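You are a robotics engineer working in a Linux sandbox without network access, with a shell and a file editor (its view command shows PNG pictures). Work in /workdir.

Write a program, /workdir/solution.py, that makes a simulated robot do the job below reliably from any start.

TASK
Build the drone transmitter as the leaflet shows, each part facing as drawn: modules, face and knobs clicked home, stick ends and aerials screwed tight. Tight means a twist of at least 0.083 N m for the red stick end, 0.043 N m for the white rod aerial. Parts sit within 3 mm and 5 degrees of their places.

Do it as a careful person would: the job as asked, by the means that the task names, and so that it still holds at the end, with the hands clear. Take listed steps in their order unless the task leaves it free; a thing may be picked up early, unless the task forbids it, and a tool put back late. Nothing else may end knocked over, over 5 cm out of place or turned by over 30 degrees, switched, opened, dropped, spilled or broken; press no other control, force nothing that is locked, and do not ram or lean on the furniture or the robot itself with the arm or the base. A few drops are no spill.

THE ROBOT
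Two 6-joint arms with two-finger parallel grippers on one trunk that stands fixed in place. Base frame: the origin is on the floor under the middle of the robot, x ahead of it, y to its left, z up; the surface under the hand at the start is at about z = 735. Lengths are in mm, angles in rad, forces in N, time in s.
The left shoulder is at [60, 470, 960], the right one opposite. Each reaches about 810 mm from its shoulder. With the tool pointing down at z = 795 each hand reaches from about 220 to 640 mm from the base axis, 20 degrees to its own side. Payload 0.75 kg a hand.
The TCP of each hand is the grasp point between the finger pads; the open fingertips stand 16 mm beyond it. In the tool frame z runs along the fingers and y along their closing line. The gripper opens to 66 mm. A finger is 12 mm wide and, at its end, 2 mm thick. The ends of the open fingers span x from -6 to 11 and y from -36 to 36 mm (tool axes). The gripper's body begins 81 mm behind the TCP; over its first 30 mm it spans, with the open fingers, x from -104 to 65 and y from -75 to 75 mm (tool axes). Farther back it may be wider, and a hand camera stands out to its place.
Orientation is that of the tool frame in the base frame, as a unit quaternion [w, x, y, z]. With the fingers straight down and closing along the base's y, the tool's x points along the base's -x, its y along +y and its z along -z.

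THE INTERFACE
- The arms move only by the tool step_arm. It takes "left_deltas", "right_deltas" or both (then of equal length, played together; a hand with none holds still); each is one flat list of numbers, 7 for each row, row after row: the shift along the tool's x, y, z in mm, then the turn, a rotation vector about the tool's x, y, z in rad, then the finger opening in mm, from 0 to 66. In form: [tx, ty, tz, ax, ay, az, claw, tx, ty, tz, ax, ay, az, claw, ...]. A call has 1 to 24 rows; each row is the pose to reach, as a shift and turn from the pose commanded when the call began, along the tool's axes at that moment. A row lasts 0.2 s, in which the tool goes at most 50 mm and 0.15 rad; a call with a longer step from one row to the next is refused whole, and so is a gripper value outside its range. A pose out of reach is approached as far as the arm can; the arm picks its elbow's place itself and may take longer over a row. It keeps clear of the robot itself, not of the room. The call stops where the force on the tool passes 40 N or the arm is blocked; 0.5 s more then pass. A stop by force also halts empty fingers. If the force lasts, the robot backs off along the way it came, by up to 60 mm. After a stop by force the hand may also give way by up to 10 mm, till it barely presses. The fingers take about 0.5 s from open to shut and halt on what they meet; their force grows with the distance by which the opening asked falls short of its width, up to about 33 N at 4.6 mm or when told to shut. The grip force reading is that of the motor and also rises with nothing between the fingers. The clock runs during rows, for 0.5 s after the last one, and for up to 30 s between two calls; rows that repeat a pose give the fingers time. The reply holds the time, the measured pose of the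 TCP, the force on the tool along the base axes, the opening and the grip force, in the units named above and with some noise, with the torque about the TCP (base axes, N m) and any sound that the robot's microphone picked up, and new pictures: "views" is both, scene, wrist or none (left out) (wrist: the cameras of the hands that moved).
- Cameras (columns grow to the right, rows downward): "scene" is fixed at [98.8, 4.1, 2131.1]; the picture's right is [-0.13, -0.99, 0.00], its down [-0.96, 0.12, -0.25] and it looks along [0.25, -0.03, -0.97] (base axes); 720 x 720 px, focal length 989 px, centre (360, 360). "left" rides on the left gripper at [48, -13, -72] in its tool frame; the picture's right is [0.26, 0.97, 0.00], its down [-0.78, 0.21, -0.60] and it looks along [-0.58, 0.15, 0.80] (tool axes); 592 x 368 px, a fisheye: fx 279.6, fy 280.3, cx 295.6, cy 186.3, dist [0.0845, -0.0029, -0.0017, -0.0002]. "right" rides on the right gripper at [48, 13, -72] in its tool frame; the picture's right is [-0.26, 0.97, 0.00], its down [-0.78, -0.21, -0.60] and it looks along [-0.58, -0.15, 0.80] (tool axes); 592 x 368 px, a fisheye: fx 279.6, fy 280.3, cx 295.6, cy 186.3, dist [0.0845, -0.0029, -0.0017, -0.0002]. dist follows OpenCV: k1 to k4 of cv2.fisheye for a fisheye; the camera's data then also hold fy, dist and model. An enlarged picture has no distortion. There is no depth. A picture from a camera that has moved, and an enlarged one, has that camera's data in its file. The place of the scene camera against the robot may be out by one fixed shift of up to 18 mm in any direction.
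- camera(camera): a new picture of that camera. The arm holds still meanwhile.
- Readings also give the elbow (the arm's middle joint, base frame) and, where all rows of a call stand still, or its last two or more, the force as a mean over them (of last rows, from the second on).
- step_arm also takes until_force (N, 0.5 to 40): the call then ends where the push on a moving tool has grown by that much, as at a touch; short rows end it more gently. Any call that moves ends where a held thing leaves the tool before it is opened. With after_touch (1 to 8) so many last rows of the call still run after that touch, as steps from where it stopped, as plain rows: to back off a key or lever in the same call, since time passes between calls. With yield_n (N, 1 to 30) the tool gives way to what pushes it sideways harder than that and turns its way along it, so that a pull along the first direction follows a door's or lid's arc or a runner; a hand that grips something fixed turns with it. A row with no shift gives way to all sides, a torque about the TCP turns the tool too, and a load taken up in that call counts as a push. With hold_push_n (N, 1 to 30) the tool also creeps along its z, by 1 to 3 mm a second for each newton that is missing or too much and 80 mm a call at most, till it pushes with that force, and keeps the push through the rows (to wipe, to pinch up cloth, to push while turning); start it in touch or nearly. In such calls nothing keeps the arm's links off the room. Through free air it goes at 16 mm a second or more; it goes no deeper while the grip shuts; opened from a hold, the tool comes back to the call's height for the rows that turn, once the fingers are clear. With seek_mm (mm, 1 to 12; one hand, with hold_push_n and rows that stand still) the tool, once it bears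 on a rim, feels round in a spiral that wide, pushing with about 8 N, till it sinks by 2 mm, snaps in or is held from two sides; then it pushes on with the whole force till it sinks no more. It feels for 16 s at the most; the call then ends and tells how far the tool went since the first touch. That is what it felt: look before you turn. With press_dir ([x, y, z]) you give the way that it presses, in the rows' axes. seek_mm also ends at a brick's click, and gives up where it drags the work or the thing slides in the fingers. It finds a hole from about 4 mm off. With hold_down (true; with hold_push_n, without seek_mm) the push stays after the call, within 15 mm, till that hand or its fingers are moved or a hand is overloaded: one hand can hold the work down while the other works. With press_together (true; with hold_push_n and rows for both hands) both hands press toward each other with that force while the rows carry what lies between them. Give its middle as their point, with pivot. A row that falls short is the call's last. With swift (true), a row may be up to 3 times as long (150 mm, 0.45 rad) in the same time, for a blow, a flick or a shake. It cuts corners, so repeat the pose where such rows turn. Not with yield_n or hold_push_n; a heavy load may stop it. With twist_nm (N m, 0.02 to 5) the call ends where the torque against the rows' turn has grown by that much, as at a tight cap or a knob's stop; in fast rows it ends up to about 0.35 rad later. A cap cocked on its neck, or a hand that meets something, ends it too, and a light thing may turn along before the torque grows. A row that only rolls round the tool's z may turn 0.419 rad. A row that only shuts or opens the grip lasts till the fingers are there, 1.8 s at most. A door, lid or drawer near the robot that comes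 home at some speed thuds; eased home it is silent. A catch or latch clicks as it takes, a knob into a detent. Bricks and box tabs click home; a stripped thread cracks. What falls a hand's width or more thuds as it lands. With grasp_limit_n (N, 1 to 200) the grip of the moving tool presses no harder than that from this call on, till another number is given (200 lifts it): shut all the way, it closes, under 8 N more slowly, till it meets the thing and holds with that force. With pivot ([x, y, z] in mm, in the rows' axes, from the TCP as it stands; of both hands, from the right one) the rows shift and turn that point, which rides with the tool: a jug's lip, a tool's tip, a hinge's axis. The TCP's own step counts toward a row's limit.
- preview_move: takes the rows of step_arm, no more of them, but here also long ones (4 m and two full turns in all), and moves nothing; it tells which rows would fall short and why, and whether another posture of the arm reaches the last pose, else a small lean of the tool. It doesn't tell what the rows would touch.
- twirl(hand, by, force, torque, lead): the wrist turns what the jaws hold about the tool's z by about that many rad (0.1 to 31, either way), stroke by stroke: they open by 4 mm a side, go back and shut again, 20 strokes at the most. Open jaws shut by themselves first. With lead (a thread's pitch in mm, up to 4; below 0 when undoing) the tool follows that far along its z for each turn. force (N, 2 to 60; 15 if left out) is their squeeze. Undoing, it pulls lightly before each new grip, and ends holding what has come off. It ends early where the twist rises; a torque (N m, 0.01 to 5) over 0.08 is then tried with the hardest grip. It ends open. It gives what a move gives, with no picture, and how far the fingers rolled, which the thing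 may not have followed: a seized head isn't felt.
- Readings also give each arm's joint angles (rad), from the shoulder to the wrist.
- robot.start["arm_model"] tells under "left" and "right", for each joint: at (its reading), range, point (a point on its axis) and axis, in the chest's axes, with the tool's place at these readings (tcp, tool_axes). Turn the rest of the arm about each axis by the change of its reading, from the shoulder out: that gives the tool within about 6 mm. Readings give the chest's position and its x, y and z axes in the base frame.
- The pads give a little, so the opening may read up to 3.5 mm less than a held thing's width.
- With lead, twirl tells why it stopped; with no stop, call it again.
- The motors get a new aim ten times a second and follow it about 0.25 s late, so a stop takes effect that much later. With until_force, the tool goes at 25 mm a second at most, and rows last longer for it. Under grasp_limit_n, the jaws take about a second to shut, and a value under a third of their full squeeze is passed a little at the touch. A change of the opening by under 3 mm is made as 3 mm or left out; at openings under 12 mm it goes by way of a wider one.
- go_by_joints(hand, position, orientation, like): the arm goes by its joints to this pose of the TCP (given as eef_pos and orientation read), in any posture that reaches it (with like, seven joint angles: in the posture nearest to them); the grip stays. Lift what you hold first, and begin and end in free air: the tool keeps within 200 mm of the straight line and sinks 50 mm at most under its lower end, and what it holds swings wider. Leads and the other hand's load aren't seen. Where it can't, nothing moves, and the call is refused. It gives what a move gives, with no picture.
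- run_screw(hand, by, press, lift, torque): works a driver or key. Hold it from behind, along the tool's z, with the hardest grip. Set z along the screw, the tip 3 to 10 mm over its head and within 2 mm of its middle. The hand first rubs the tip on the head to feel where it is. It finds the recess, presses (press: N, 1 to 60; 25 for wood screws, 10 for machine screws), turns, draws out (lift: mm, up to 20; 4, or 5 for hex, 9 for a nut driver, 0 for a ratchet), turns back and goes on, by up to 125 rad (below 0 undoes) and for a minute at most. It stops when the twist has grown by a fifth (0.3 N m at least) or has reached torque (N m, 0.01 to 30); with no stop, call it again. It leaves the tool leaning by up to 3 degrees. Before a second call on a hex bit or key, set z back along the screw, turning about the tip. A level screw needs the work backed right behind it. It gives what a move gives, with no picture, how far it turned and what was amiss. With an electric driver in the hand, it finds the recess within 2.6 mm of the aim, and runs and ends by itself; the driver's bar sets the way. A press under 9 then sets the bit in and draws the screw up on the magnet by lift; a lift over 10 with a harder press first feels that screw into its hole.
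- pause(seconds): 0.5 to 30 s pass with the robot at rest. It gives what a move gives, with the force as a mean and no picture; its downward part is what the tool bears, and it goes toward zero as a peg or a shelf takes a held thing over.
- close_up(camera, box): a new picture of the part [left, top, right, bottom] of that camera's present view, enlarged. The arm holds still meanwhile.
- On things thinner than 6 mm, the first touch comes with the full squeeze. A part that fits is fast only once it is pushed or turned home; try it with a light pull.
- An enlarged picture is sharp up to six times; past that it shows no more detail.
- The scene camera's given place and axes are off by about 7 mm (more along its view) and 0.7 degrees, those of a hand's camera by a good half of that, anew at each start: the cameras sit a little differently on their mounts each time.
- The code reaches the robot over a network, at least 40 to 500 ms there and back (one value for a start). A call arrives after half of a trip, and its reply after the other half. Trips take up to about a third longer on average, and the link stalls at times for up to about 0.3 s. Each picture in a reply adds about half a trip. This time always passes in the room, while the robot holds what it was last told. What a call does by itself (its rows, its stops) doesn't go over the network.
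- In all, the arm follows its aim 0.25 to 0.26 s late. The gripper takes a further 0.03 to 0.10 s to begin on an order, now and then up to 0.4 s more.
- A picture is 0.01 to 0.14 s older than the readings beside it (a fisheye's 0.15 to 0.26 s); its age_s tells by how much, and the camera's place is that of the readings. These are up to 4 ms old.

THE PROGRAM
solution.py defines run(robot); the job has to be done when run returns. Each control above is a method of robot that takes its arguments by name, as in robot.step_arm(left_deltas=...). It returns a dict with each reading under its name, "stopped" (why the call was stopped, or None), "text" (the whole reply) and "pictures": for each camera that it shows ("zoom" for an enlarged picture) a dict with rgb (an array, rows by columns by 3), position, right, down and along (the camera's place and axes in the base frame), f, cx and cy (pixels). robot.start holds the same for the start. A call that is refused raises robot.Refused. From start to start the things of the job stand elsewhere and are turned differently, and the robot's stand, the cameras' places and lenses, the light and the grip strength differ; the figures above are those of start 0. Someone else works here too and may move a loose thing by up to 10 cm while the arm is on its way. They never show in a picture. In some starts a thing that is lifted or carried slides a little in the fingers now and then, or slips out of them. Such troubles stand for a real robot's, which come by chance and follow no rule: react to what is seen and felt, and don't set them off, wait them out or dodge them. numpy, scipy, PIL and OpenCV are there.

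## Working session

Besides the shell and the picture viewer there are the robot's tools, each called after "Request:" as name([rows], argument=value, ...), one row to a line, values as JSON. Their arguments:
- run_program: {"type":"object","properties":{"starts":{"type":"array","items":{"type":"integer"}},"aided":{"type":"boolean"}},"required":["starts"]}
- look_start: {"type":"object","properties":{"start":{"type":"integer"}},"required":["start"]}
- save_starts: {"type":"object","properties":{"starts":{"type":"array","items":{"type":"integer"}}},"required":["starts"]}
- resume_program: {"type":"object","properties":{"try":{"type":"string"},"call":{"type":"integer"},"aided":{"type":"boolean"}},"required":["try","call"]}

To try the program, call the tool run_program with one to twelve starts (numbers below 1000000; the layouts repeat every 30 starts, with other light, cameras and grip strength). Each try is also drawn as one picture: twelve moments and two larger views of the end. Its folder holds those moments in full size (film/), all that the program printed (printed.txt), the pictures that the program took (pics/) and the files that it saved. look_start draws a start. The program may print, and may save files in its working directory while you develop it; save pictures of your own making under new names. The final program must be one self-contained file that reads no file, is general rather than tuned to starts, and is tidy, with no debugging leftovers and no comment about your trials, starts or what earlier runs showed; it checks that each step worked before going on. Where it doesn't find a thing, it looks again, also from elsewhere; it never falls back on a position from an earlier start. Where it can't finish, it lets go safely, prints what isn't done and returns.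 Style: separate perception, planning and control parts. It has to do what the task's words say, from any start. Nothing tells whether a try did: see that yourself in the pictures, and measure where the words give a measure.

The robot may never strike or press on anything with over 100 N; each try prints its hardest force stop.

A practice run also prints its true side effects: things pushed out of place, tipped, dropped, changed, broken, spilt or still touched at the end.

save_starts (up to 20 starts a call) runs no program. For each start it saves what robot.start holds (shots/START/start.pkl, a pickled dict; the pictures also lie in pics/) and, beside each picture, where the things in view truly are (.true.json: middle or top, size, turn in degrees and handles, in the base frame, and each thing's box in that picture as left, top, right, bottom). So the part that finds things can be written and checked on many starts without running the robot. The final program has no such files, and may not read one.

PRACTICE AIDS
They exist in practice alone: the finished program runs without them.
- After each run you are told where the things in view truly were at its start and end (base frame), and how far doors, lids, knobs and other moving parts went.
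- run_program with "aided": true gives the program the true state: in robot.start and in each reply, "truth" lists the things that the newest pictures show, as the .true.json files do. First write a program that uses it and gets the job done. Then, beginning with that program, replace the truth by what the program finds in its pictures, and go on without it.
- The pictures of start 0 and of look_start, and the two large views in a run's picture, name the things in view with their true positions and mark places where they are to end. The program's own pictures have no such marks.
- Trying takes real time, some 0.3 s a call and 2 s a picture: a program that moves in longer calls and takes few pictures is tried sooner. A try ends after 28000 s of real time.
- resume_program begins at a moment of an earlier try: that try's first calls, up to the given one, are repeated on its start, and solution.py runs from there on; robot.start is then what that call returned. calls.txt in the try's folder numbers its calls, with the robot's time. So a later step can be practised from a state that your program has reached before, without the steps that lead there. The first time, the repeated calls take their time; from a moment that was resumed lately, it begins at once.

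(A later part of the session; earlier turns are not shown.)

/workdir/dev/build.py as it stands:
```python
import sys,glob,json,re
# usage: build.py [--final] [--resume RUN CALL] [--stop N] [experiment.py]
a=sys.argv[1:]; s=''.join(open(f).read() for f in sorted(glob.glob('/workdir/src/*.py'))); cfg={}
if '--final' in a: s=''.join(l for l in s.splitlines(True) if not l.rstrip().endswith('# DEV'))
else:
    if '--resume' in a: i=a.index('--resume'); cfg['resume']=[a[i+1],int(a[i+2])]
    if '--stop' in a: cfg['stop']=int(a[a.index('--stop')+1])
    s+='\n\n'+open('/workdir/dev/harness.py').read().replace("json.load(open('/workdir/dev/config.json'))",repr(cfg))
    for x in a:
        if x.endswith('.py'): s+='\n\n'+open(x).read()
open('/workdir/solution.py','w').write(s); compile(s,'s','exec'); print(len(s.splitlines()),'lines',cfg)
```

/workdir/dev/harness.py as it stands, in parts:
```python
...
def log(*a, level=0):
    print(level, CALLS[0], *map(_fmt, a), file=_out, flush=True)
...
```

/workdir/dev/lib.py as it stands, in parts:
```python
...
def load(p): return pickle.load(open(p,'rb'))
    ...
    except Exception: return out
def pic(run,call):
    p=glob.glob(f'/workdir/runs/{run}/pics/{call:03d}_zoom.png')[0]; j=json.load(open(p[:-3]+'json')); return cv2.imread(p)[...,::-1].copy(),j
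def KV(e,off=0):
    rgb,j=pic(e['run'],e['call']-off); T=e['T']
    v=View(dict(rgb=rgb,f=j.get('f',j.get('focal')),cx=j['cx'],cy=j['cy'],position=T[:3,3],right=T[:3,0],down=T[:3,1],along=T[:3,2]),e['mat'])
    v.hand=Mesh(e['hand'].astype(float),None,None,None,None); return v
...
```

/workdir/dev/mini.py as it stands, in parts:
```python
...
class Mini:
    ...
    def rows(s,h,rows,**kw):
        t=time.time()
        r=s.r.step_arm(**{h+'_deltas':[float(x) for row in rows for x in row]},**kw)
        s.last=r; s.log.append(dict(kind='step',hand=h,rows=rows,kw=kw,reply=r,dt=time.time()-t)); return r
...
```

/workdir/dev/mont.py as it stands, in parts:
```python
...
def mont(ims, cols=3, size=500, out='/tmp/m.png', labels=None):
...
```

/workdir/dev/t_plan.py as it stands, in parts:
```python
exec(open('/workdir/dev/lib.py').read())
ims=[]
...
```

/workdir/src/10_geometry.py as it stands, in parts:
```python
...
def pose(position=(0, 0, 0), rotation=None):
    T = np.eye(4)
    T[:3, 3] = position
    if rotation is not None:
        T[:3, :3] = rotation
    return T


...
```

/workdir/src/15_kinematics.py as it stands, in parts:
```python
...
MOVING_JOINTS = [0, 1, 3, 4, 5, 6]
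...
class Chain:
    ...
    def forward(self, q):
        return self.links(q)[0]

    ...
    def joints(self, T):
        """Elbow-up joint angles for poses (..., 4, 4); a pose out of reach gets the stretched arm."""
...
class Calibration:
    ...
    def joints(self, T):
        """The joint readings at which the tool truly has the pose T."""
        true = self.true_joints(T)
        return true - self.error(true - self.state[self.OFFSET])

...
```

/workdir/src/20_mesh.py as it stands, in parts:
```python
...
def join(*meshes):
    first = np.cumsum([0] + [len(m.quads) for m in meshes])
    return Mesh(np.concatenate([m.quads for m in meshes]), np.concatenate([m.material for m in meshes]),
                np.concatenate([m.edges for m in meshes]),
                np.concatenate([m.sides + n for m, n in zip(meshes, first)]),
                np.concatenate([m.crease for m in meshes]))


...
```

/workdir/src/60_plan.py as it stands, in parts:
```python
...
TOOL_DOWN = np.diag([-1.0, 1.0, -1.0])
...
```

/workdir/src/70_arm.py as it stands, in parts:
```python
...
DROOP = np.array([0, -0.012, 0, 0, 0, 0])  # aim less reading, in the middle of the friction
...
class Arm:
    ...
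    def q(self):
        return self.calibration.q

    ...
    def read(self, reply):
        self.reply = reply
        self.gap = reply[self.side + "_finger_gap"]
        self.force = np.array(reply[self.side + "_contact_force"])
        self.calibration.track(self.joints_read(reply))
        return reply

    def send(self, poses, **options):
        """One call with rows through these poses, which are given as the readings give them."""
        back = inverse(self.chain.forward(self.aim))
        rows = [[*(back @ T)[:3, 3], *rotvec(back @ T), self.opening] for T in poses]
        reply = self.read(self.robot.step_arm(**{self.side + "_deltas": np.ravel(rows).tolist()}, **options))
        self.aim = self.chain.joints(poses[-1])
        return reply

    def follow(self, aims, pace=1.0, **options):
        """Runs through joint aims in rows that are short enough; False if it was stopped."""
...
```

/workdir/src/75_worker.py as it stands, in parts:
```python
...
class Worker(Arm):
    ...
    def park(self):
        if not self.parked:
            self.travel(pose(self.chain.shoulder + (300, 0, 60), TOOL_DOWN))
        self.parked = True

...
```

View /tmp/m.png

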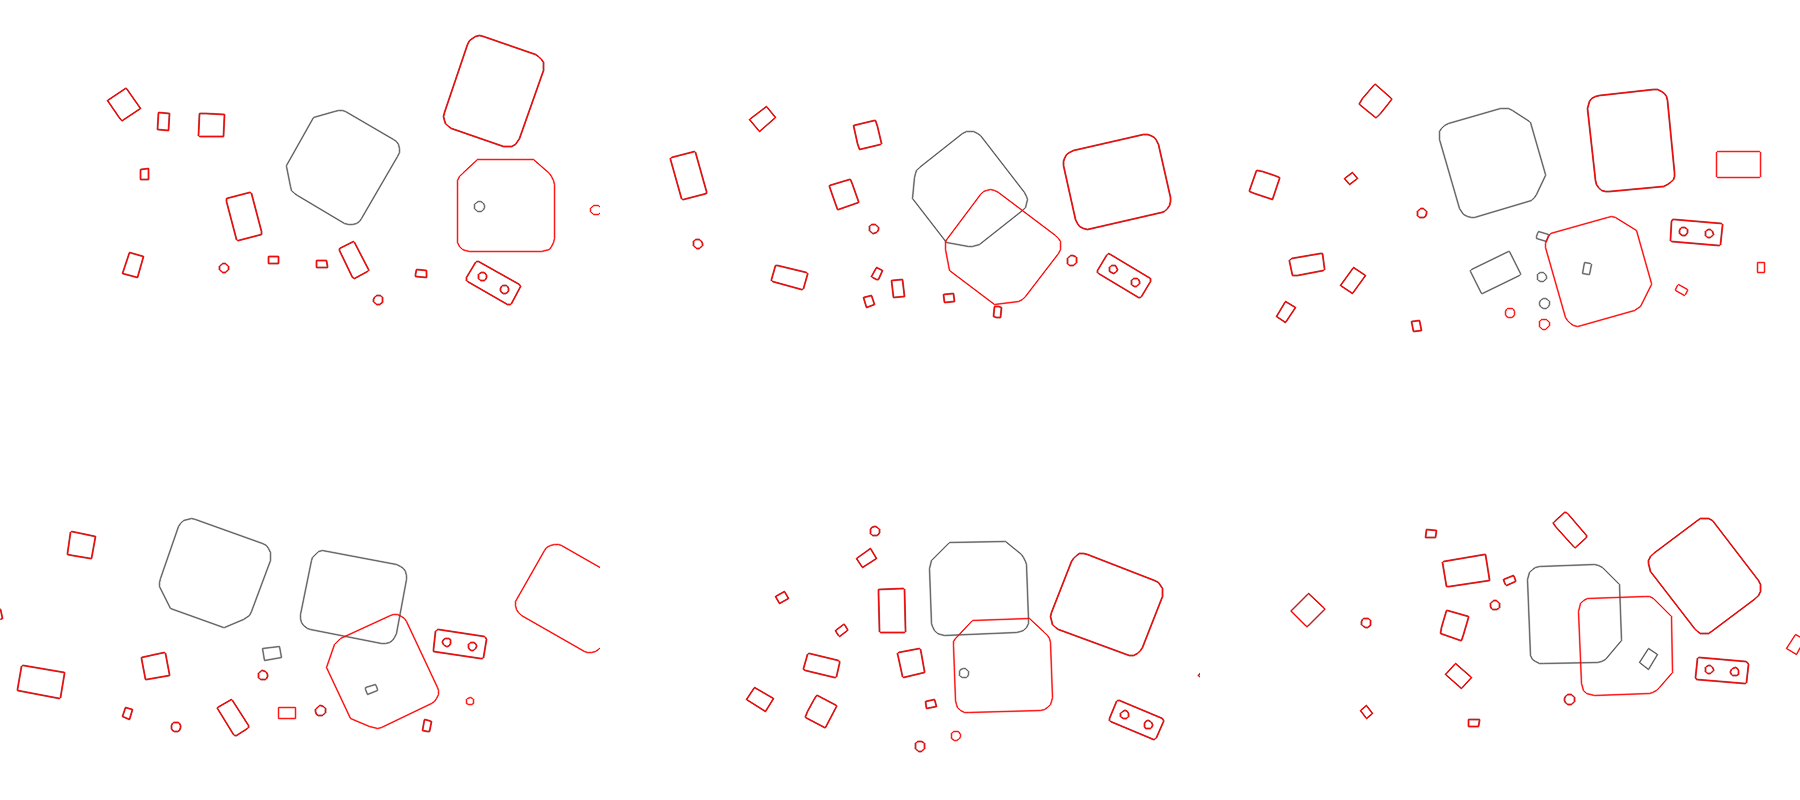

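```bash
cd /workdir; ls runs/014_start1/pics | wc -l; ls runs/014_start1/pics | sort -n | tail -5 | tr '\n' ' '; grep -c close_up runs/014_start1/calls.txt; sed -n '990,996p' runs/014_start1/calls.txt; ls runs/014_start1/pics | sort -n | grep png | tr '\n' ' ' | sed 's/_zoom.png//g' | cut -c1-1800; cat runs/014_start1/pics/004_zoom.json; du -sh runs/014_start1/*| tail -4
```

```text
708
1190_zoom.png 1192_zoom.json 1192_zoom.png 1194_zoom.json 1194_zoom.png 351
990 1181.3 s step_arm
991 1182.7 s step_arm
992 1182.9 s close_up
993 1187.5 s step_arm
994 1187.8 s close_up
995 1188.2 s close_up
996 1192.7 s step_arm
000_left.png 000_right.png 000_scene.png 005 008 009 010 011 012 013 014 015 018 019 020 021 022 023 024 025 028 029 031 032 033 036 038 042 046 048 049 050 051 054 055 057 058 061 063 065 068 072 073 076 077 090 092 095 096 109 110 114 115 117 118 135 136 141 142 145 146 156 158 161 162 172 173 177 178 180 181 189 191 192 194 211 214 225 226 227 230 231 234 235 247 249 251 252 269 270 275 276 278 279 293 297 298 300 304 311 323 324 325 327 328 330 331 347 349 350 352 358 361 376 377 378 382 383 385 386 395 397 400 401 415 416 421 422 424 425 438 440 442 444 449 462 463 464 466 467 470 471 493 496 497 499 514 516 529 530 531 534 535 537 538 562 564 566 567 580 581 585 586 588 589 604 606 607 609 619 622 624 633 634 635 637 638 640 641 658 660 661 663 667 679 680 681 684 685 688 689 705 708 709 711 718 734 745 746 747 750 751 753 754 773 775 777 778 789 790 795 796 798 799 816 819 820 823 824 826 827 842 844 846 847 858 859 863 864 866 867 879 881 882 884 899 910 922 923 924 926 927 929 930 938 940 942 943 954 955 958 959 961 962 977 979 981 982 992 993 996 997 999 1000 1009 1012 1013 1015 1023 1033 1034 1035 1037 1038 1040 1041 1053 1055 1056 1058 1060 1061 1072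 1073 1075 1076 1078 1079 1080 1081 1083 1084 1085 1086 1088 1089 1091 1092 1093 1095 1096 1098 1099 1101 1102 1103 1104 1108 1110 1112 1114 1117 1119 1121 1123 1125 1127 1129 1131 1133 1135 1137 1140 1141 1143 1145 1147 1149 1151 1153 1154 1155 1156 1158 1159 1160 1163 1164 1165 1166 1168 1169 1171 1173 1175 1177 1179 1182 1184 1186 1188 1190 1192 1194 
80K	runs/014_start1/log.txt
179M	runs/014_start1/pics
4.0K	runs/014_start1/printed.txt
112K	runs/014_start1/solution.pycat: runs/014_start1/pics/004_zoom.json: No such file or directory
```

```bash
cd /workdir; python3 - <<'E'
p='dev/lib.py'; s=open(p).read()
a=s.index("def pic(run"); b=s.index("def KV")
s=s[:a]+'''import functools
@functools.cache
def pic_files(run):
    files=sorted(glob.glob(f'/workdir/runs/{run}/pics/*_zoom.png'),key=lambda p:int(p.split('/')[-1].split('_')[0]))
    calls=[int(l.split()[0]) for l in open(f'/workdir/runs/{run}/calls.txt') if 'close_up' in l]
    return dict(zip(calls[::-1],files[::-1]))
def pic(run,call):
    p=pic_files(run)[call]; return cv2.imread(p)[...,::-1].copy(),json.load(open(p[:-3]+'json'))
def show(run,calls,cols=3,size=500):
    P=pic_files(run); calls=[max(c for c in P if c<=k) for k in calls]; mont([pic(run,c)[0] for c in calls],cols,size,labels=calls)
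'''+s[b:]
open(p,'w').write(s)
E
cat > dev/show.py <<'E'
exec(open('/workdir/dev/lib.py').read())
show(sys.argv[1],list(map(int,sys.argv[4:])),int(sys.argv[2]),int(sys.argv[3]))
E
python3 dev/show.py 014_start1 3 520 974 992 994; cat runs/014_start1/pics/005_zoom.json | tr -d ' \n' | cut -c1-400
```

```text
{"position":[363.8,-131.1,1080.8],"right":[-0.0881,0.9961,0.0126],"down":[0.7941,0.0626,0.6046],"along":[0.6014,0.0632,-0.7965],"f":290.7,"cx":295.0,"cy":300.1,"age_s":0.214}
```

View /tmp/m.png

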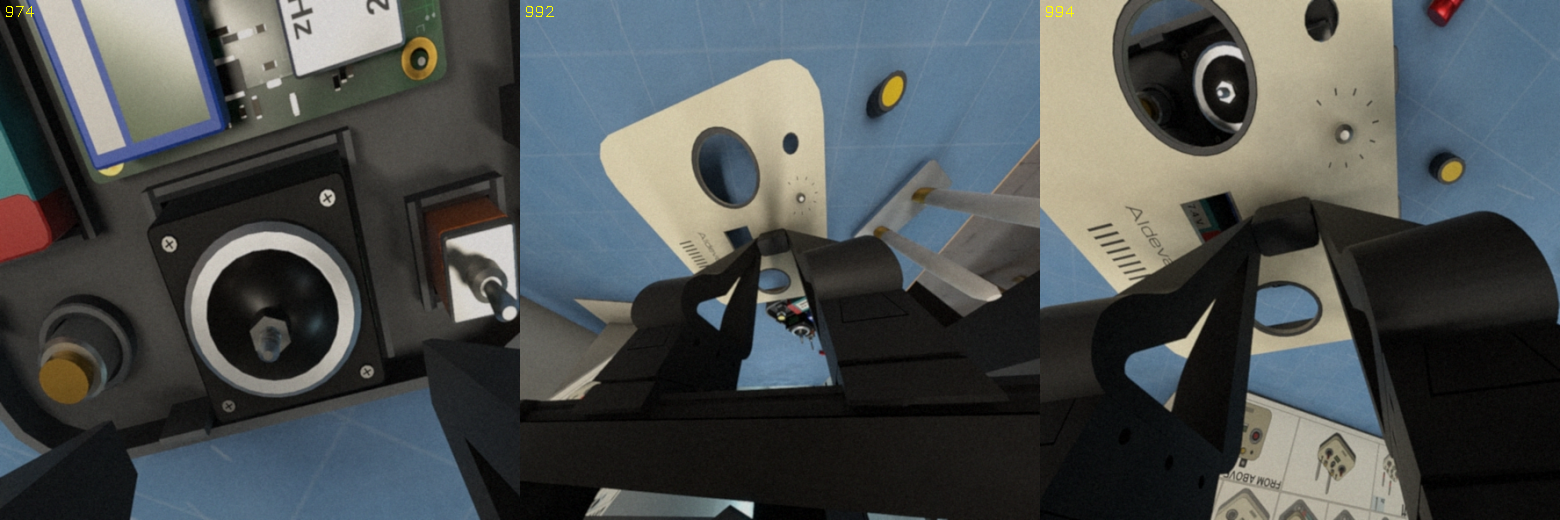

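```bash
cd /workdir; dev/lg 014_start1 3 166 187 | grep -v judge| cut -c1-150;  dev/lg 014_start1 3 826 858 | grep -v judge| cut -c1-150
```

```text
166     settle [2.1 -2.8 -4.3 | -0.4 -0.2 -0.3] step [-0.0 9.2 0.0 -19.5 -10.5 17.6] got [0.1 6.6 1.8 -0.3 -9.5 10.2]
167     settle [2.1 -2.8 -1.0 | -0.5 -0.1 0.2] step [-0.0 0.0 -0.0 -19.5 -2.1 0.0] got [2.9 1.6 2.5 -16.0 -4.3 4.9]
168     settle [1.6 -1.1 0.3 | 0.1 0.2 -0.2] step [-5.2 0.0 -0.0 3.0 -3.7 -0.0] got [-2.1 -0.4 7.9 12.2 -11.1 0.0]
169     settle [2.9 -1.9 1.9 | -0.4 0.2 0.3] step [-3.9 0.0 -9.2 -7.8 10.0 -0.0] got [-4.9 0.0 1.5 -10.2 13.2 1.6]
170     settle [4.2 2.8 2.3 | 0.3 -0.3 0.3] step [0.0 0.0 -10.2 3.0 -2.8 -0.0] got [-0.0 0.0 -2.0 9.9 -1.8 -2.0]
171     settle [4.1 1.1 1.9 | -0.1 -0.4 0.6] step [0.0 0.0 -9.1 -5.8 -0.0 -0.0] got [-0.7 -0.4 -5.4 -10.3 -0.1 -1.0]
172     settle [1.2 1.7 0.6 | 0.1 0.1 0.2] step [0.0 1.5 -5.8 5.1 1.5 -0.0] got [0.2 0.6 -10.4 8.7 3.2 0.4]
173     settle [-1.5 -1.3 -1.5 | -0.4 0.3 0.5] step [0.0 2.8 0.0 -2.9 5.9 -0.0] got [0.1 6.9 -3.1 -12.2 7.0 2.6]
174     settle [-0.8 1.1 0.8 | 0.3 0.0 0.2] step [0.0 -0.0 0.0 8.1 0.0 -0.0] got [0.6 -0.2 -0.1 16.0 0.1 -1.8]
175     settle [0.4 -1.3 0.7 | -0.3 -0.3 0.7] step [0.0 -0.0 0.0 -8.0 0.0 -0.0] got [-1.0 -0.3 -0.1 -12.4 -0.2 1.8]
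176     settle [-0.7 0.6 0.6 | 0.2 -0.0 0.4] step [0.0 -0.0 0.0 5.1 1.5 -9.9] got [0.3 0.2 -0.2 6.9 -0.3 -10.3]
177     settle [-0.3 -0.4 0.6 | -0.1 -0.1 0.0] step [0.0 -0.0 0.0 -0.0 2.0 0.0] got [0.5 -0.9 1.2 -0.1 8.1 0.1]
178     settle [1.6 0.4 0.5 | 0.2 -0.6 0.0] step [0.0 -0.0 0.0 -2.1 -7.3 0.0] got [0.1 0.9 -2.5 -1.5 -8.6 0.2]
179     settle [-0.7 -0.6 0.3 | -0.0 -0.1 -0.0] step [0.0 -0.0 0.0 -0.0 3.6 0.0] got [1.6 -0.1 -0.3 -4.9 -0.5 7.1]
180   load support 0.64 [0.0 -0.1 -0.1 | 0.3 -0.1 0.2]
180   base support 0.68 [-0.2 0.1 -0.0 | 0.0 0.0 -0.1]
180   align [-1.3 -0.4 0.1 | -0.1 0.3 0.2]
181     settle [-1.3 -0.4 0.1 | -0.1 0.3 0.2] step [0.0 -0.0 0.0 0.0 5.7 -0.0] got [0.1 -0.5 -0.0 0.2 3.8 0.2]
182     settle [-0.8 -0.2 -0.0 | -0.0 0.2 0.2] step [0.0 -0.0 0.0 0.0 3.6 -0.0] got [0.1 0.2 -1.0 0.6 3.3 -0.0]
183   load support 0.64 [0.0 -0.0 0.0 | 0.1 0.0 0.0]
183   base support 0.68 [0.4 -0.0 -0.1 | 0.1 -0.1 -0.0]
183   align [-0.1 0.1 -0.1 | 0.1 0.1 0.2]
184   press f 0 height 6.8 miss [-0.0 -0.3 -6.8 | 0.1 0.0 0.2] F [-4.7 -2.6 1.9] gap 57.20
185   press f 0 height 3.7 miss [0.3 -0.4 -3.7 | 0.1 -0.1 0.2] F [-0.3 0.0 1.2] gap 57.20
186   press f 0 height 0.4 miss [-0.1 -0.6 -0.4 | -0.0 -0.1 0.1] F [-1.0 -0.3 6.2] gap 57.20
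187   press f 0 height 0.4 miss [-0.2 -0.5 -0.4 | -0.0 -0.0 0.1] F [-4.5 -3.6 9.9] gap 57.20
827     settle [0.2 -1.3 -3.7 | -0.2 -0.2 0.3] step [0.0 6.0 4.4 -6.1 -11.0 -0.0] got [0.1 8.6 3.0 0.1 -16.8 -1.4]
828     settle [-0.4 -1.8 0.9 | -0.4 0.0 0.3] step [0.0 -0.0 0.0 -6.4 5.7 -0.0] got [0.8 2.3 -1.1 -1.3 15.0 -4.2]
829     settle [2.3 0.1 1.0 | 0.2 -0.7 -0.1] step [-0.0 -3.6 0.0 -6.4 -5.3 0.0] got [-0.1 -0.5 -3.7 0.1 -8.0 -8.9]
830     settle [-0.2 -1.7 0.5 | -0.3 -0.3 -0.6] step [-0.0 -0.0 0.0 -6.3 4.9 14.1] got [0.2 0.0 -0.2 -6.2 3.0 14.0]
831     settle [-0.6 -0.5 0.4 | 0.1 -0.1 -0.0] step [-0.0 -0.0 0.0 -0.0 3.1 0.0] got [0.2 -0.2 -0.4 2.1 1.5 -1.0]
832     settle [-0.3 -0.8 0.2 | 0.1 -0.2 -0.0] step [-0.0 -0.0 0.0 -2.2 2.8 0.0] got [-0.0 -0.1 -0.1 0.1 0.4 -2.0]
833     settle [-0.3 -0.8 0.1 | 0.1 -0.2 -0.1] step [-0.0 -0.0 0.0 -2.2 2.7 0.0] got [-0.2 0.2 -0.9 -0.0 11.2 -5.3]
834     settle [1.5 0.6 -0.4 | 0.4 -0.7 -0.4] step [-0.0 -2.3 4.5 -1.8 -13.3 0.0] got [-0.3 -3.0 0.3 0.1 -14.1 -5.7]
835     settle [-1.3 -1.3 -0.9 | -0.2 -0.1 -0.7] step [-0.0 -0.0 4.8 -1.5 -0.0 13.8] got [1.5 -1.0 6.0 -7.0 -5.9 17.7]
836     settle [-1.0 -0.2 0.0 | 0.1 0.3 -0.1] step [-0.0 -0.0 0.0 2.5 4.0 -0.0] got [0.7 0.8 0.5 12.2 4.8 -6.6]
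837     settle [1.4 -1.4 0.3 | -0.1 -0.3 -0.0] step [-0.0 -0.0 0.0 -9.7 -0.0 0.0] got [-0.7 -0.6 -0.4 -13.6 -0.8 -3.6]
838     settle [-0.5 0.5 -0.0 | 0.2 0.1 -0.7] step [-0.0 -0.0 0.0 4.0 0.0 0.0] got [0.4 -0.3 -0.2 6.4 -2.2 -3.7]
839     settle [-0.2 -0.7 -0.1 | -0.0 0.0 -0.7] step [-0.0 -0.0 0.0 -2.0 2.5 13.2] got [-0.2 -0.1 -0.4 -1.2 -0.0 0.1]
840     settle [-0.5 -0.6 -0.2 | -0.0 0.0 -0.7] step [-0.0 -0.0 0.0 -0.0 3.2 12.8] got [0.0 -0.3 -0.0 -0.3 -0.2 8.6]
841   load support 0.63 [-0.3 0.0 -0.1 | 0.0 -0.4 -0.3]
841   base support 0.58 [0.3 -0.2 0.2 | -0.1 0.1 0.0]
841   align [-0.5 -0.9 0.1 | -0.3 0.5 -0.6]
842     settle [-0.5 -0.9 0.1 | -0.3 0.5 -0.6] step [-0.0 2.2 -3.7 -2.1 9.2 10.7] got [0.2 0.1 -7.7 -1.1 6.7 6.6]
843     settle [-2.1 -1.9 -1.4 | -0.3 0.6 -0.2] step [-0.0 3.4 1.3 -1.5 6.7 0.0] got [0.1 4.2 6.3 -11.4 5.5 0.5]
844     settle [0.4 2.5 0.8 | 0.6 0.2 -0.6] step [-0.0 -0.0 -3.3 9.6 -0.0 0.0] got [-0.5 0.0 -5.7 23.6 -0.3 -0.4]
845     settle [1.0 -2.3 -0.1 | -0.4 -0.1 0.2] step [-0.0 0.0 0.0 -12.2 2.4 0.0] got [0.4 0.2 -0.9 -22.9 0.8 -0.9]
846     settle [-1.6 0.9 -0.3 | 0.4 0.4 -0.7] step [-0.0 0.0 0.0 8.9 3.2 0.0] got [0.9 -0.6 -0.0 12.1 7.2 2.9]
847     settle [1.1 -0.2 -0.7 | 0.2 -0.1 -0.1] step [-0.0 0.0 0.0 -3.6 -3.5 0.0] got [0.4 0.1 -0.3 -10.3 -0.2 2.0]
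848     settle [-0.0 1.1 -0.8 | 0.6 0.1 -0.4] step [-0.0 0.0 0.0 5.0 -2.8 0.0] got [-0.3 0.3 -0.0 12.0 -7.1 0.3]
849     settle [0.1 -1.3 -0.4 | -0.0 0.1 0.1] step [-0.0 0.0 0.0 -5.4 2.9 0.0] got [0.5 0.3 0.1 -11.7 1.9 1.7]
850     settle [-0.7 0.5 -0.4 | 0.4 0.3 -0.3] step [-0.0 0.0 0.0 4.4 0.0 0.0] got [0.3 -0.4 0.1 12.2 1.8 0.4]
851     settle [0.9 -1.2 -0.5 | 0.1 -0.0 0.1] step [-0.0 0.0 0.0 -7.4 0.0 0.0] got [-0.3 -0.3 0.1 -7.6 0.4 -0.4]
852   load support 0.64 [-0.1 -0.1 0.0 | 0.1 -0.1 0.1]
852   base support 0.57 [0.0 0.0 0.0 | -0.0 -0.0 0.0]
852   align [0.3 0.2 -0.4 | 0.4 0.2 -0.0]
853   press f 0 height 9.2 miss [-0.6 -1.0 -9.2 | -0.2 0.4 -0.2] F [1.4 1.3 2.6] gap 38.90
854   press f 0 height 5.7 miss [0.4 -0.3 -5.7 | -0.1 0.1 -0.1] F [-2.8 -1.7 1.7] gap 38.90
855   press f 0 height 1.6 miss [-0.1 -0.6 -1.6 | -0.2 0.1 -0.0] F [-5.3 -3.7 2.8] gap 38.90
856   press f 0 height 1.3 miss [-0.3 -0.8 -1.3 | -0.2 0.2 -0.1] F [-2.5 -1.5 12.0] gap 38.90
857   press f 6 height 1.2 miss [-0.3 -0.7 -1.2 | -0.1 0.2 -0.1] F [-3.6 -2.0 16.6] gap 38.90
858   press f 6 height 1.2 miss [-0.2 -0.7 -1.2 | -0.1 0.2 -0.0] F [-0.2 -0.1 16.3] gap 38.90
```

```bash
cd /workdir; cat > /tmp/s.py <<'E'
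import re,numpy as np
np.set_printoptions(precision=0,suppress=True,linewidth=200)
F=np.array([3,17,8,5,5,5.]); seqs=[]; last=-9
for l in open('/workdir/runs/014_start1/log.txt'):
    if 'settle' not in l: continue
    c=int(l.split()[1]); st,got=[np.array(x.split(),float) for x in re.findall(r'(?:step|got) \[(.*?)\]',l)]
    if c!=last+1: seqs.append([])
    seqs[-1].append((c,st,got)); last=c
print(np.bincount([len(s) for s in seqs]))
for s in [s for s in seqs if len(s)>=12][:7]:
    print('seq',s[0][0]); q=np.zeros(6); err=np.zeros(6); rows=[]
    for c,st,got in s:
        lead=np.sign(st)*F; bel=q+st+lead; true=bel+err; pre=true-q; q=q+got
        slid=np.sign(st)*got>np.minimum(1.5,.5*abs(st)); nb=np.where(slid,q+lead,bel-.3*lead); err=true-nb
        rows.append((pre,true-q))
    for j in (2,3,4,5): print(' j',j,' '.join(('%d>%d'%(round(p[j]),round(a[j])) if abs(p[j]-a[j])>1.3 else '%d'%round(a[j])).rjust(7) for p,a in rows))
E
python3 /tmp/s.py
```

```text
[ 0 13 14  8  9  3  7  4  5  1  2  0  0  0  5]
seq 166
 j 2    0>-2    0>-2    0>-8 -17>-19 -21>-19 -28>-22 -28>-18  -10>-7     -10     -10     -10     -11  -10>-7      -9
 j 3     -24 -26>-10    3>-9 -27>-17  -4>-14 -30>-19  -4>-13 -26>-14   5>-11 -29>-17   -2>-9     -14 -21>-19 -14>-10
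 j 4  -16>-6   -8>-4    -8>4   24>10   -2>-1       4    11>8    14>7       1       2       8    10>2  -15>-7       7
 j 5   23>12     7>3       7     7>6     7>9       8       7     7>5     7>9     7>6    -7>3       8       8     8>1
seq 453
 j 2    0>-3     -12   -2>-6 -17>-14 -18>-14      -5      -6      -5      -6      -5      -6   -6>-7      -6     -16
 j 3   -54>6      25   21>17    21>6  -14>10   45>22   26>19    6>15   11>14    28>2  -20>17   49>32   38>17   -3>19
 j 4  -16>-1   15>10    -3>4    21>7   -8>-5  -10>-3     9>2  -12>-6     8>3   -8>-3     2>4     2>4     2>5    16>8
 j 5    59>0  -5>-14  -5>-11   -24>1    6>-6 -15>-12 -27>-17 -12>-10 -12>-10  -12>12  10>-14 -19>-24 -19>-12     -19
seq 491
 j 2     0>2      -1       0       1       0       0      -1       0       0       1       1       0       0       0
 j 3      32   37>46      41      42      43      45      44      43      41      43      44   44>37   52>51   65>41
 j 4    20>8   14>11       6     6>2       6       6       5      -2      -4   -5>-7      -8      -8    -2>0   -2>-3
 j 5     -27 -32>-43     -38     -39     -40     -41     -41     -40     -38     -40     -40 -41>-27 -22>-40 -50>-32
seq 666
 j 2   -15>2    10>0   -4>-5      -7      -9  -11>-6    2>-2    2>-5 -15>-13  -21>-8  -10>-2       6     6>0      -5
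 j 3   13>-2  -15>-2    15>1  -14>-6    -2>0     6>1   -4>-8  -14>-9  -10>-9      -3      -4   -4>-7  -10>-5    0>-2
 j 4   -8>-6    13>6       1    1>-1    -7>0    15>1  -18>-5    -8>1   19>10   13>-2 -18>-10     6>2       4      -2
 j 5       0       0     0>2     0>3       0       0     0>2     0>2     0>3       0       0       0       0       0
seq 827
 j 2    12>9       3     1>5       2       2       2       2      14   17>11       2       3       3       3       3
 j 3     -11     -12     -15 -16>-10   -5>-7     -12     -13     -14  -16>-9    4>-8 -28>-14    0>-7     -18     -12
 j 4   -16>1    16>2  -14>-6     9>6     9>8      10    12>1  -23>-9    -4>2     5>1      -4   -4>-2       3       5
 j 5     0>1     0>4     0>9    19>5       1     0>2     0>5     0>6    19>1    -4>3    -4>0    -4>0      14    16>7
```

```bash
cd /workdir; cat > dev/exp_j.py <<'E'
def experiment(job):
    a=job.fitter; job.helper.park()
    T=pose((420,-200,850),TOOL_DOWN); a.follow([a.calibration.joints(T)+DROOP]); rows=[]
    def cmd(d,tag):
        a.send([a.chain.forward(a.aim+np.array(d)/1000)]); rows.append((tag,a.aim.copy(),a.q.copy(),np.array(a.reply['right_joint angles'])[MOVING_JOINTS]))
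    for k in range(4): cmd([0]*6,'zero')
    for j in (5,3,4,2):
        for d in [2]*12+[-2]*16+[12,0,0,-12,0,-6,0,18,0]: cmd(np.eye(6)[j]*d*(1.5 if j==2 else 1),j)
    pickle.dump(rows,open('rows.pkl','wb'))
E
python3 dev/build.py dev/exp_j.py
```

```text
2305 lines {}
```

Request:
run_program(starts=[1])

```text
start 1: the program ran to its end; ended at 157 s after 154 calls; force stops 0; side effects: none; picture: runs/015_start1/film.png
truly, at the start (base frame, mm): grey transmitter base middle [513.0, -116.0, 749.0], turned 38.0 degrees; green transmitter board middle [543.0, 370.0, 743.0], turned -74.0 degrees; teal transmitter battery middle [365.0, 193.0, 747.0], turned -105.0 degrees; control stick unit middle [510.0, 98.0, 762.0], turned -161.0 degrees; orange toggle switch unit middle [323.0, 54.0, 761.0], turned -162.0 degrees; silver vibration motor middle [423.0, 354.0, 748.0], turned -155.0 degrees; control stick unit middle [614.0, 57.0, 762.0], turned -167.0 degrees; orange toggle switch unit middle [328.0, -86.0, 761.0], turned 97.0 degrees; silver vibration motor middle [450.0, 46.0, 748.0], turned 32.0 degrees; blue display module middle [642.0, 240.0, 744.0], turned 129.0 degrees; silver radio module middle [345.0, 4.0, 744.0], turned -174.0 degrees; cream transmitter face middle [532.0, -380.0, 751.0], turned 103.0 degrees; red stick end middle [371.0, 40.0, 741.0], turned -25.0 degrees; yellow-topped knob middle [394.0, -301.0, 742.0], turned -176.0 degrees; white rod aerial middle [379.0, -373.0, 793.0], turned -121.0 degrees; red stick end middle [304.0, -171.0, 741.0], turned 172.0 degrees
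truly, at the end (base frame, mm): grey transmitter base middle [513.0, -116.0, 749.0], turned 38.0 degrees; green transmitter board middle [543.0, 370.0, 743.0], turned -74.0 degrees; teal transmitter battery middle [365.0, 193.0, 747.0], turned -105.0 degrees; control stick unit middle [510.0, 98.0, 762.0], turned -161.0 degrees; orange toggle switch unit middle [323.0, 54.0, 761.0], turned -162.0 degrees; silver vibration motor middle [423.0, 354.0, 748.0], turned -155.0 degrees; control stick unit middle [614.0, 57.0, 762.0], turned -167.0 degrees; orange toggle switch unit middle [328.0, -86.0, 761.0], turned 97.0 degrees; silver vibration motor middle [450.0, 46.0, 748.0], turned 32.0 degrees; blue display module middle [642.0, 240.0, 744.0], turned 129.0 degrees; silver radio module middle [345.0, 4.0, 744.0], turned -174.0 degrees; cream transmitter face middle [532.0, -380.0, 751.0], turned 103.0 degrees; red stick end middle [371.0, 40.0, 741.0], turned -25.0 degrees; yellow-topped knob middle [394.0, -301.0, 742.0], turned -176.0 degrees; white rod aerial middle [379.0, -373.0, 793.0], turned -121.0 degrees; red stick end middle [304.0, -171.0, 741.0], turned 172.0 degrees
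```

```bash
cd /workdir; cat > /tmp/s.py <<'E'
import pickle,numpy as np
R=pickle.load(open('/workdir/runs/015_start1/rows.pkl','rb'))
A=np.array([r[1] for r in R])*1000; Q=np.array([r[2] for r in R])*1000; tags=[r[0] for r in R]
print(Q[0].round()); print((A-Q)[:4].round(1))
for j in (5,3,4,2):
    i=np.array([k for k,t in enumerate(tags) if t==j]); print('joint',j)
    print(' aim',' '.join('%3d'%round(x) for x in A[i,j]-A[i[0]-1,j]))
    for m in range(6):
        d=Q[i,m]-Q[i[0]-1,m]
        if m==j or np.ptp(d)>2.5: print('  q%d'%m,' '.join('%3d'%round(x) for x in (d if m!=j else Q[i,m]-A[i[0]-1,j])))
E
python3 /tmp/s.py
```

```text
[ 644.  453. 1620.    9. 1049.  641.]
[[-0.5  8.8 -0.8 -8.7 -1.1  2.9]
 [-0.3  8.5 -1.3 -8.9 -0.2  2.5]
 [-0.2  8.2 -1.5 -9.1 -0.4  2.6]
 [-0.4  7.1 -1.3 -9.2  0.3  2.5]]
joint 5
 aim   2   4   6   8  10  12  14  16  18  20  22  24  22  20  18  16  14  12  10   8   6   4   2   0  -2  -4  -6  -8   4   4   4  -8  -8 -14 -14   4   4
  q1   0   0   1   1   1   1   1   1   1   1   2   2   2   3   3   3   4   4   4   3   3   3   4   4   4   4   4   4   4   4   4   5   5   5   5   5   5
  q2   0   0   0  -1  -1  -1  -1  -1  -1  -1  -1  -1  -2  -3  -3  -3  -3  -3  -2  -1   0   0   1   1   1   1   2   1   1   0   0   0   0   0   0   0   0
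  q3   0   0   0  -1  -5  -4  -4   1   1   1   1  -1  -2  -2  -2  -2  -2  -2  -1  -2  -2  -2  -2  -2  -2  -2  -2  -2  -2  -2  -2  -2  -2  -2  -2  -2  -2
  q4   0   0   0   1   1   1   1   1   0   0   0   1   2   3   3   1   1   1   0   0   0   0  -2  -2  -2  -2  -3  -2  -2  -2  -2  -2  -2  -2  -2  -2  -2
  q5  -3  -3  -3  -3   7   7   7   8   8   7   7  16  17  17  17  13  13  11  11  11   5   5   5   1   1   1  -7  -7   1   1   1  -3  -3  -9  -9  -1  -1
joint 3
 aim   2   4   6   8  10  12  14  16  18  20  22  24  22  20  18  16  14  12  10   8   6   4   2   0  -2  -4  -6  -8   4   4   4  -8  -8 -14 -14   4   4
  q0   1   1   1   0   0   0   0   0   0   0   0   1   1   0   0  -2  -2  -2  -2  -2  -2  -2  -2  -1  -1  -1  -2  -1  -2  -1  -1  -1  -1  -1  -1  -1  -1
  q1   0   0   0   1   1   1   1   1   1   2   2   2   2   2   2   2   2   2   2   2   3   3   3   3   3   3   3   3   3   3   4   3   4   4   4   4   4
  q2   0   1   0   0  -1  -1  -1  -3  -4  -5  -5  -4  -4  -4  -4  -5  -4  -5  -5  -5  -5  -5  -5  -5  -5  -5  -4  -4  -5  -5  -5  -5  -5  -3  -3  -3  -3
  q3  12  12  12  17  19  18  18  24  24  25  26  31  31  32  32  31  31  21  21  21  20  21  21  13  12  12   0   0   6   7   7   7   7  -1  -1   7   9
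  q4   2   2   2   2   2   2   2   3   3   4   4   4   4   4   4   4   4   6   6   6   6   6   6   3   4   4   4   5   6   5   5   6   6   2   2   4   3
  q5  -1  -1  -1   0   0   0   0   2   2   2   4   2   2   2   0  -1  -1   6   0   0  -1  -1  -1   4  -3  -3   6   6   4   4   4  -3  -3   0   0   2   4
joint 4
 aim   2   4   6   8  10  12  14  16  18  20  22  24  22  20  18  16  14  12  10   8   6   4   2   0  -2  -4  -6  -8   4   4   4  -8  -8 -14 -14   4   4
  q2   0   0  -1   3   4   4   4   3   3   2   2   2   2   2   1   0   0   0   1   1   1   1   0   0   0   0   0  -1  -1  -1  -1   0   0  -1  -1   0   0
  q3   0   0   0   0   6   7   7   3   3   3   3   3   3   3   3   3   4   4   4   5   5   0   0   2   3   3   4   4   5   5   4   6   6   2   4   6   7
  q4   1   1   2   3   5   6   6  19  19  18  18  18  18  18  19  20  18  17  17  17  17  12  12   8   7   6   4   3   2   2   2   1   1  -5  -6   3   4
  q5   2   2   2   2  -2  -2  -4  -2  -2   0   0   0   0   0   0   0   0   0  -2  -2  -2   3   3   3   2   2   2   2  -2  -2  -2  -2  -2   0  -2  -2  -2
joint 2
 aim   3   6   9  12  15  18  21  24  27  30  33  36  33  30  27  24  21  18  15  12   9   6   3   0  -3  -6  -9 -12   6   6   6 -12 -12 -21 -21   6   6
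  q2   1   3   4   4   9   9  12  12  19  24  26  27  28  30  29  27  26  23  20  16  11   6   4   2   2  -4  -4  -9   4   9  10   0  -3 -11 -13  -5  -5
  q3   0   0   0  -3  -4  -4  -2  -2  -2  -2  -5  -3  -4  -3  -4  -2  -2  -2  -6   0  -2  -4  -2  -2  -5  -6  -4  -4  -6  -6  -6  -5  -5  -4  -3  -4  -4
  q4   0  -1  -1   2   2   2   2   4   2  -1  -3  -1   0   0   1   3   2   5   6   4   5   4   4   5   4   4   4   4  -1  -3  -3  -3  -3  -1  -1   1   3
  q5  -2  -2  -2   0   2   2   0   0   0   0   1  -2  -2  -2  -2  -2  -3  -5  -1  -3  -2   0   0  -2   0   0   1   0   2   4   4   3   3   2   2   2   2
```

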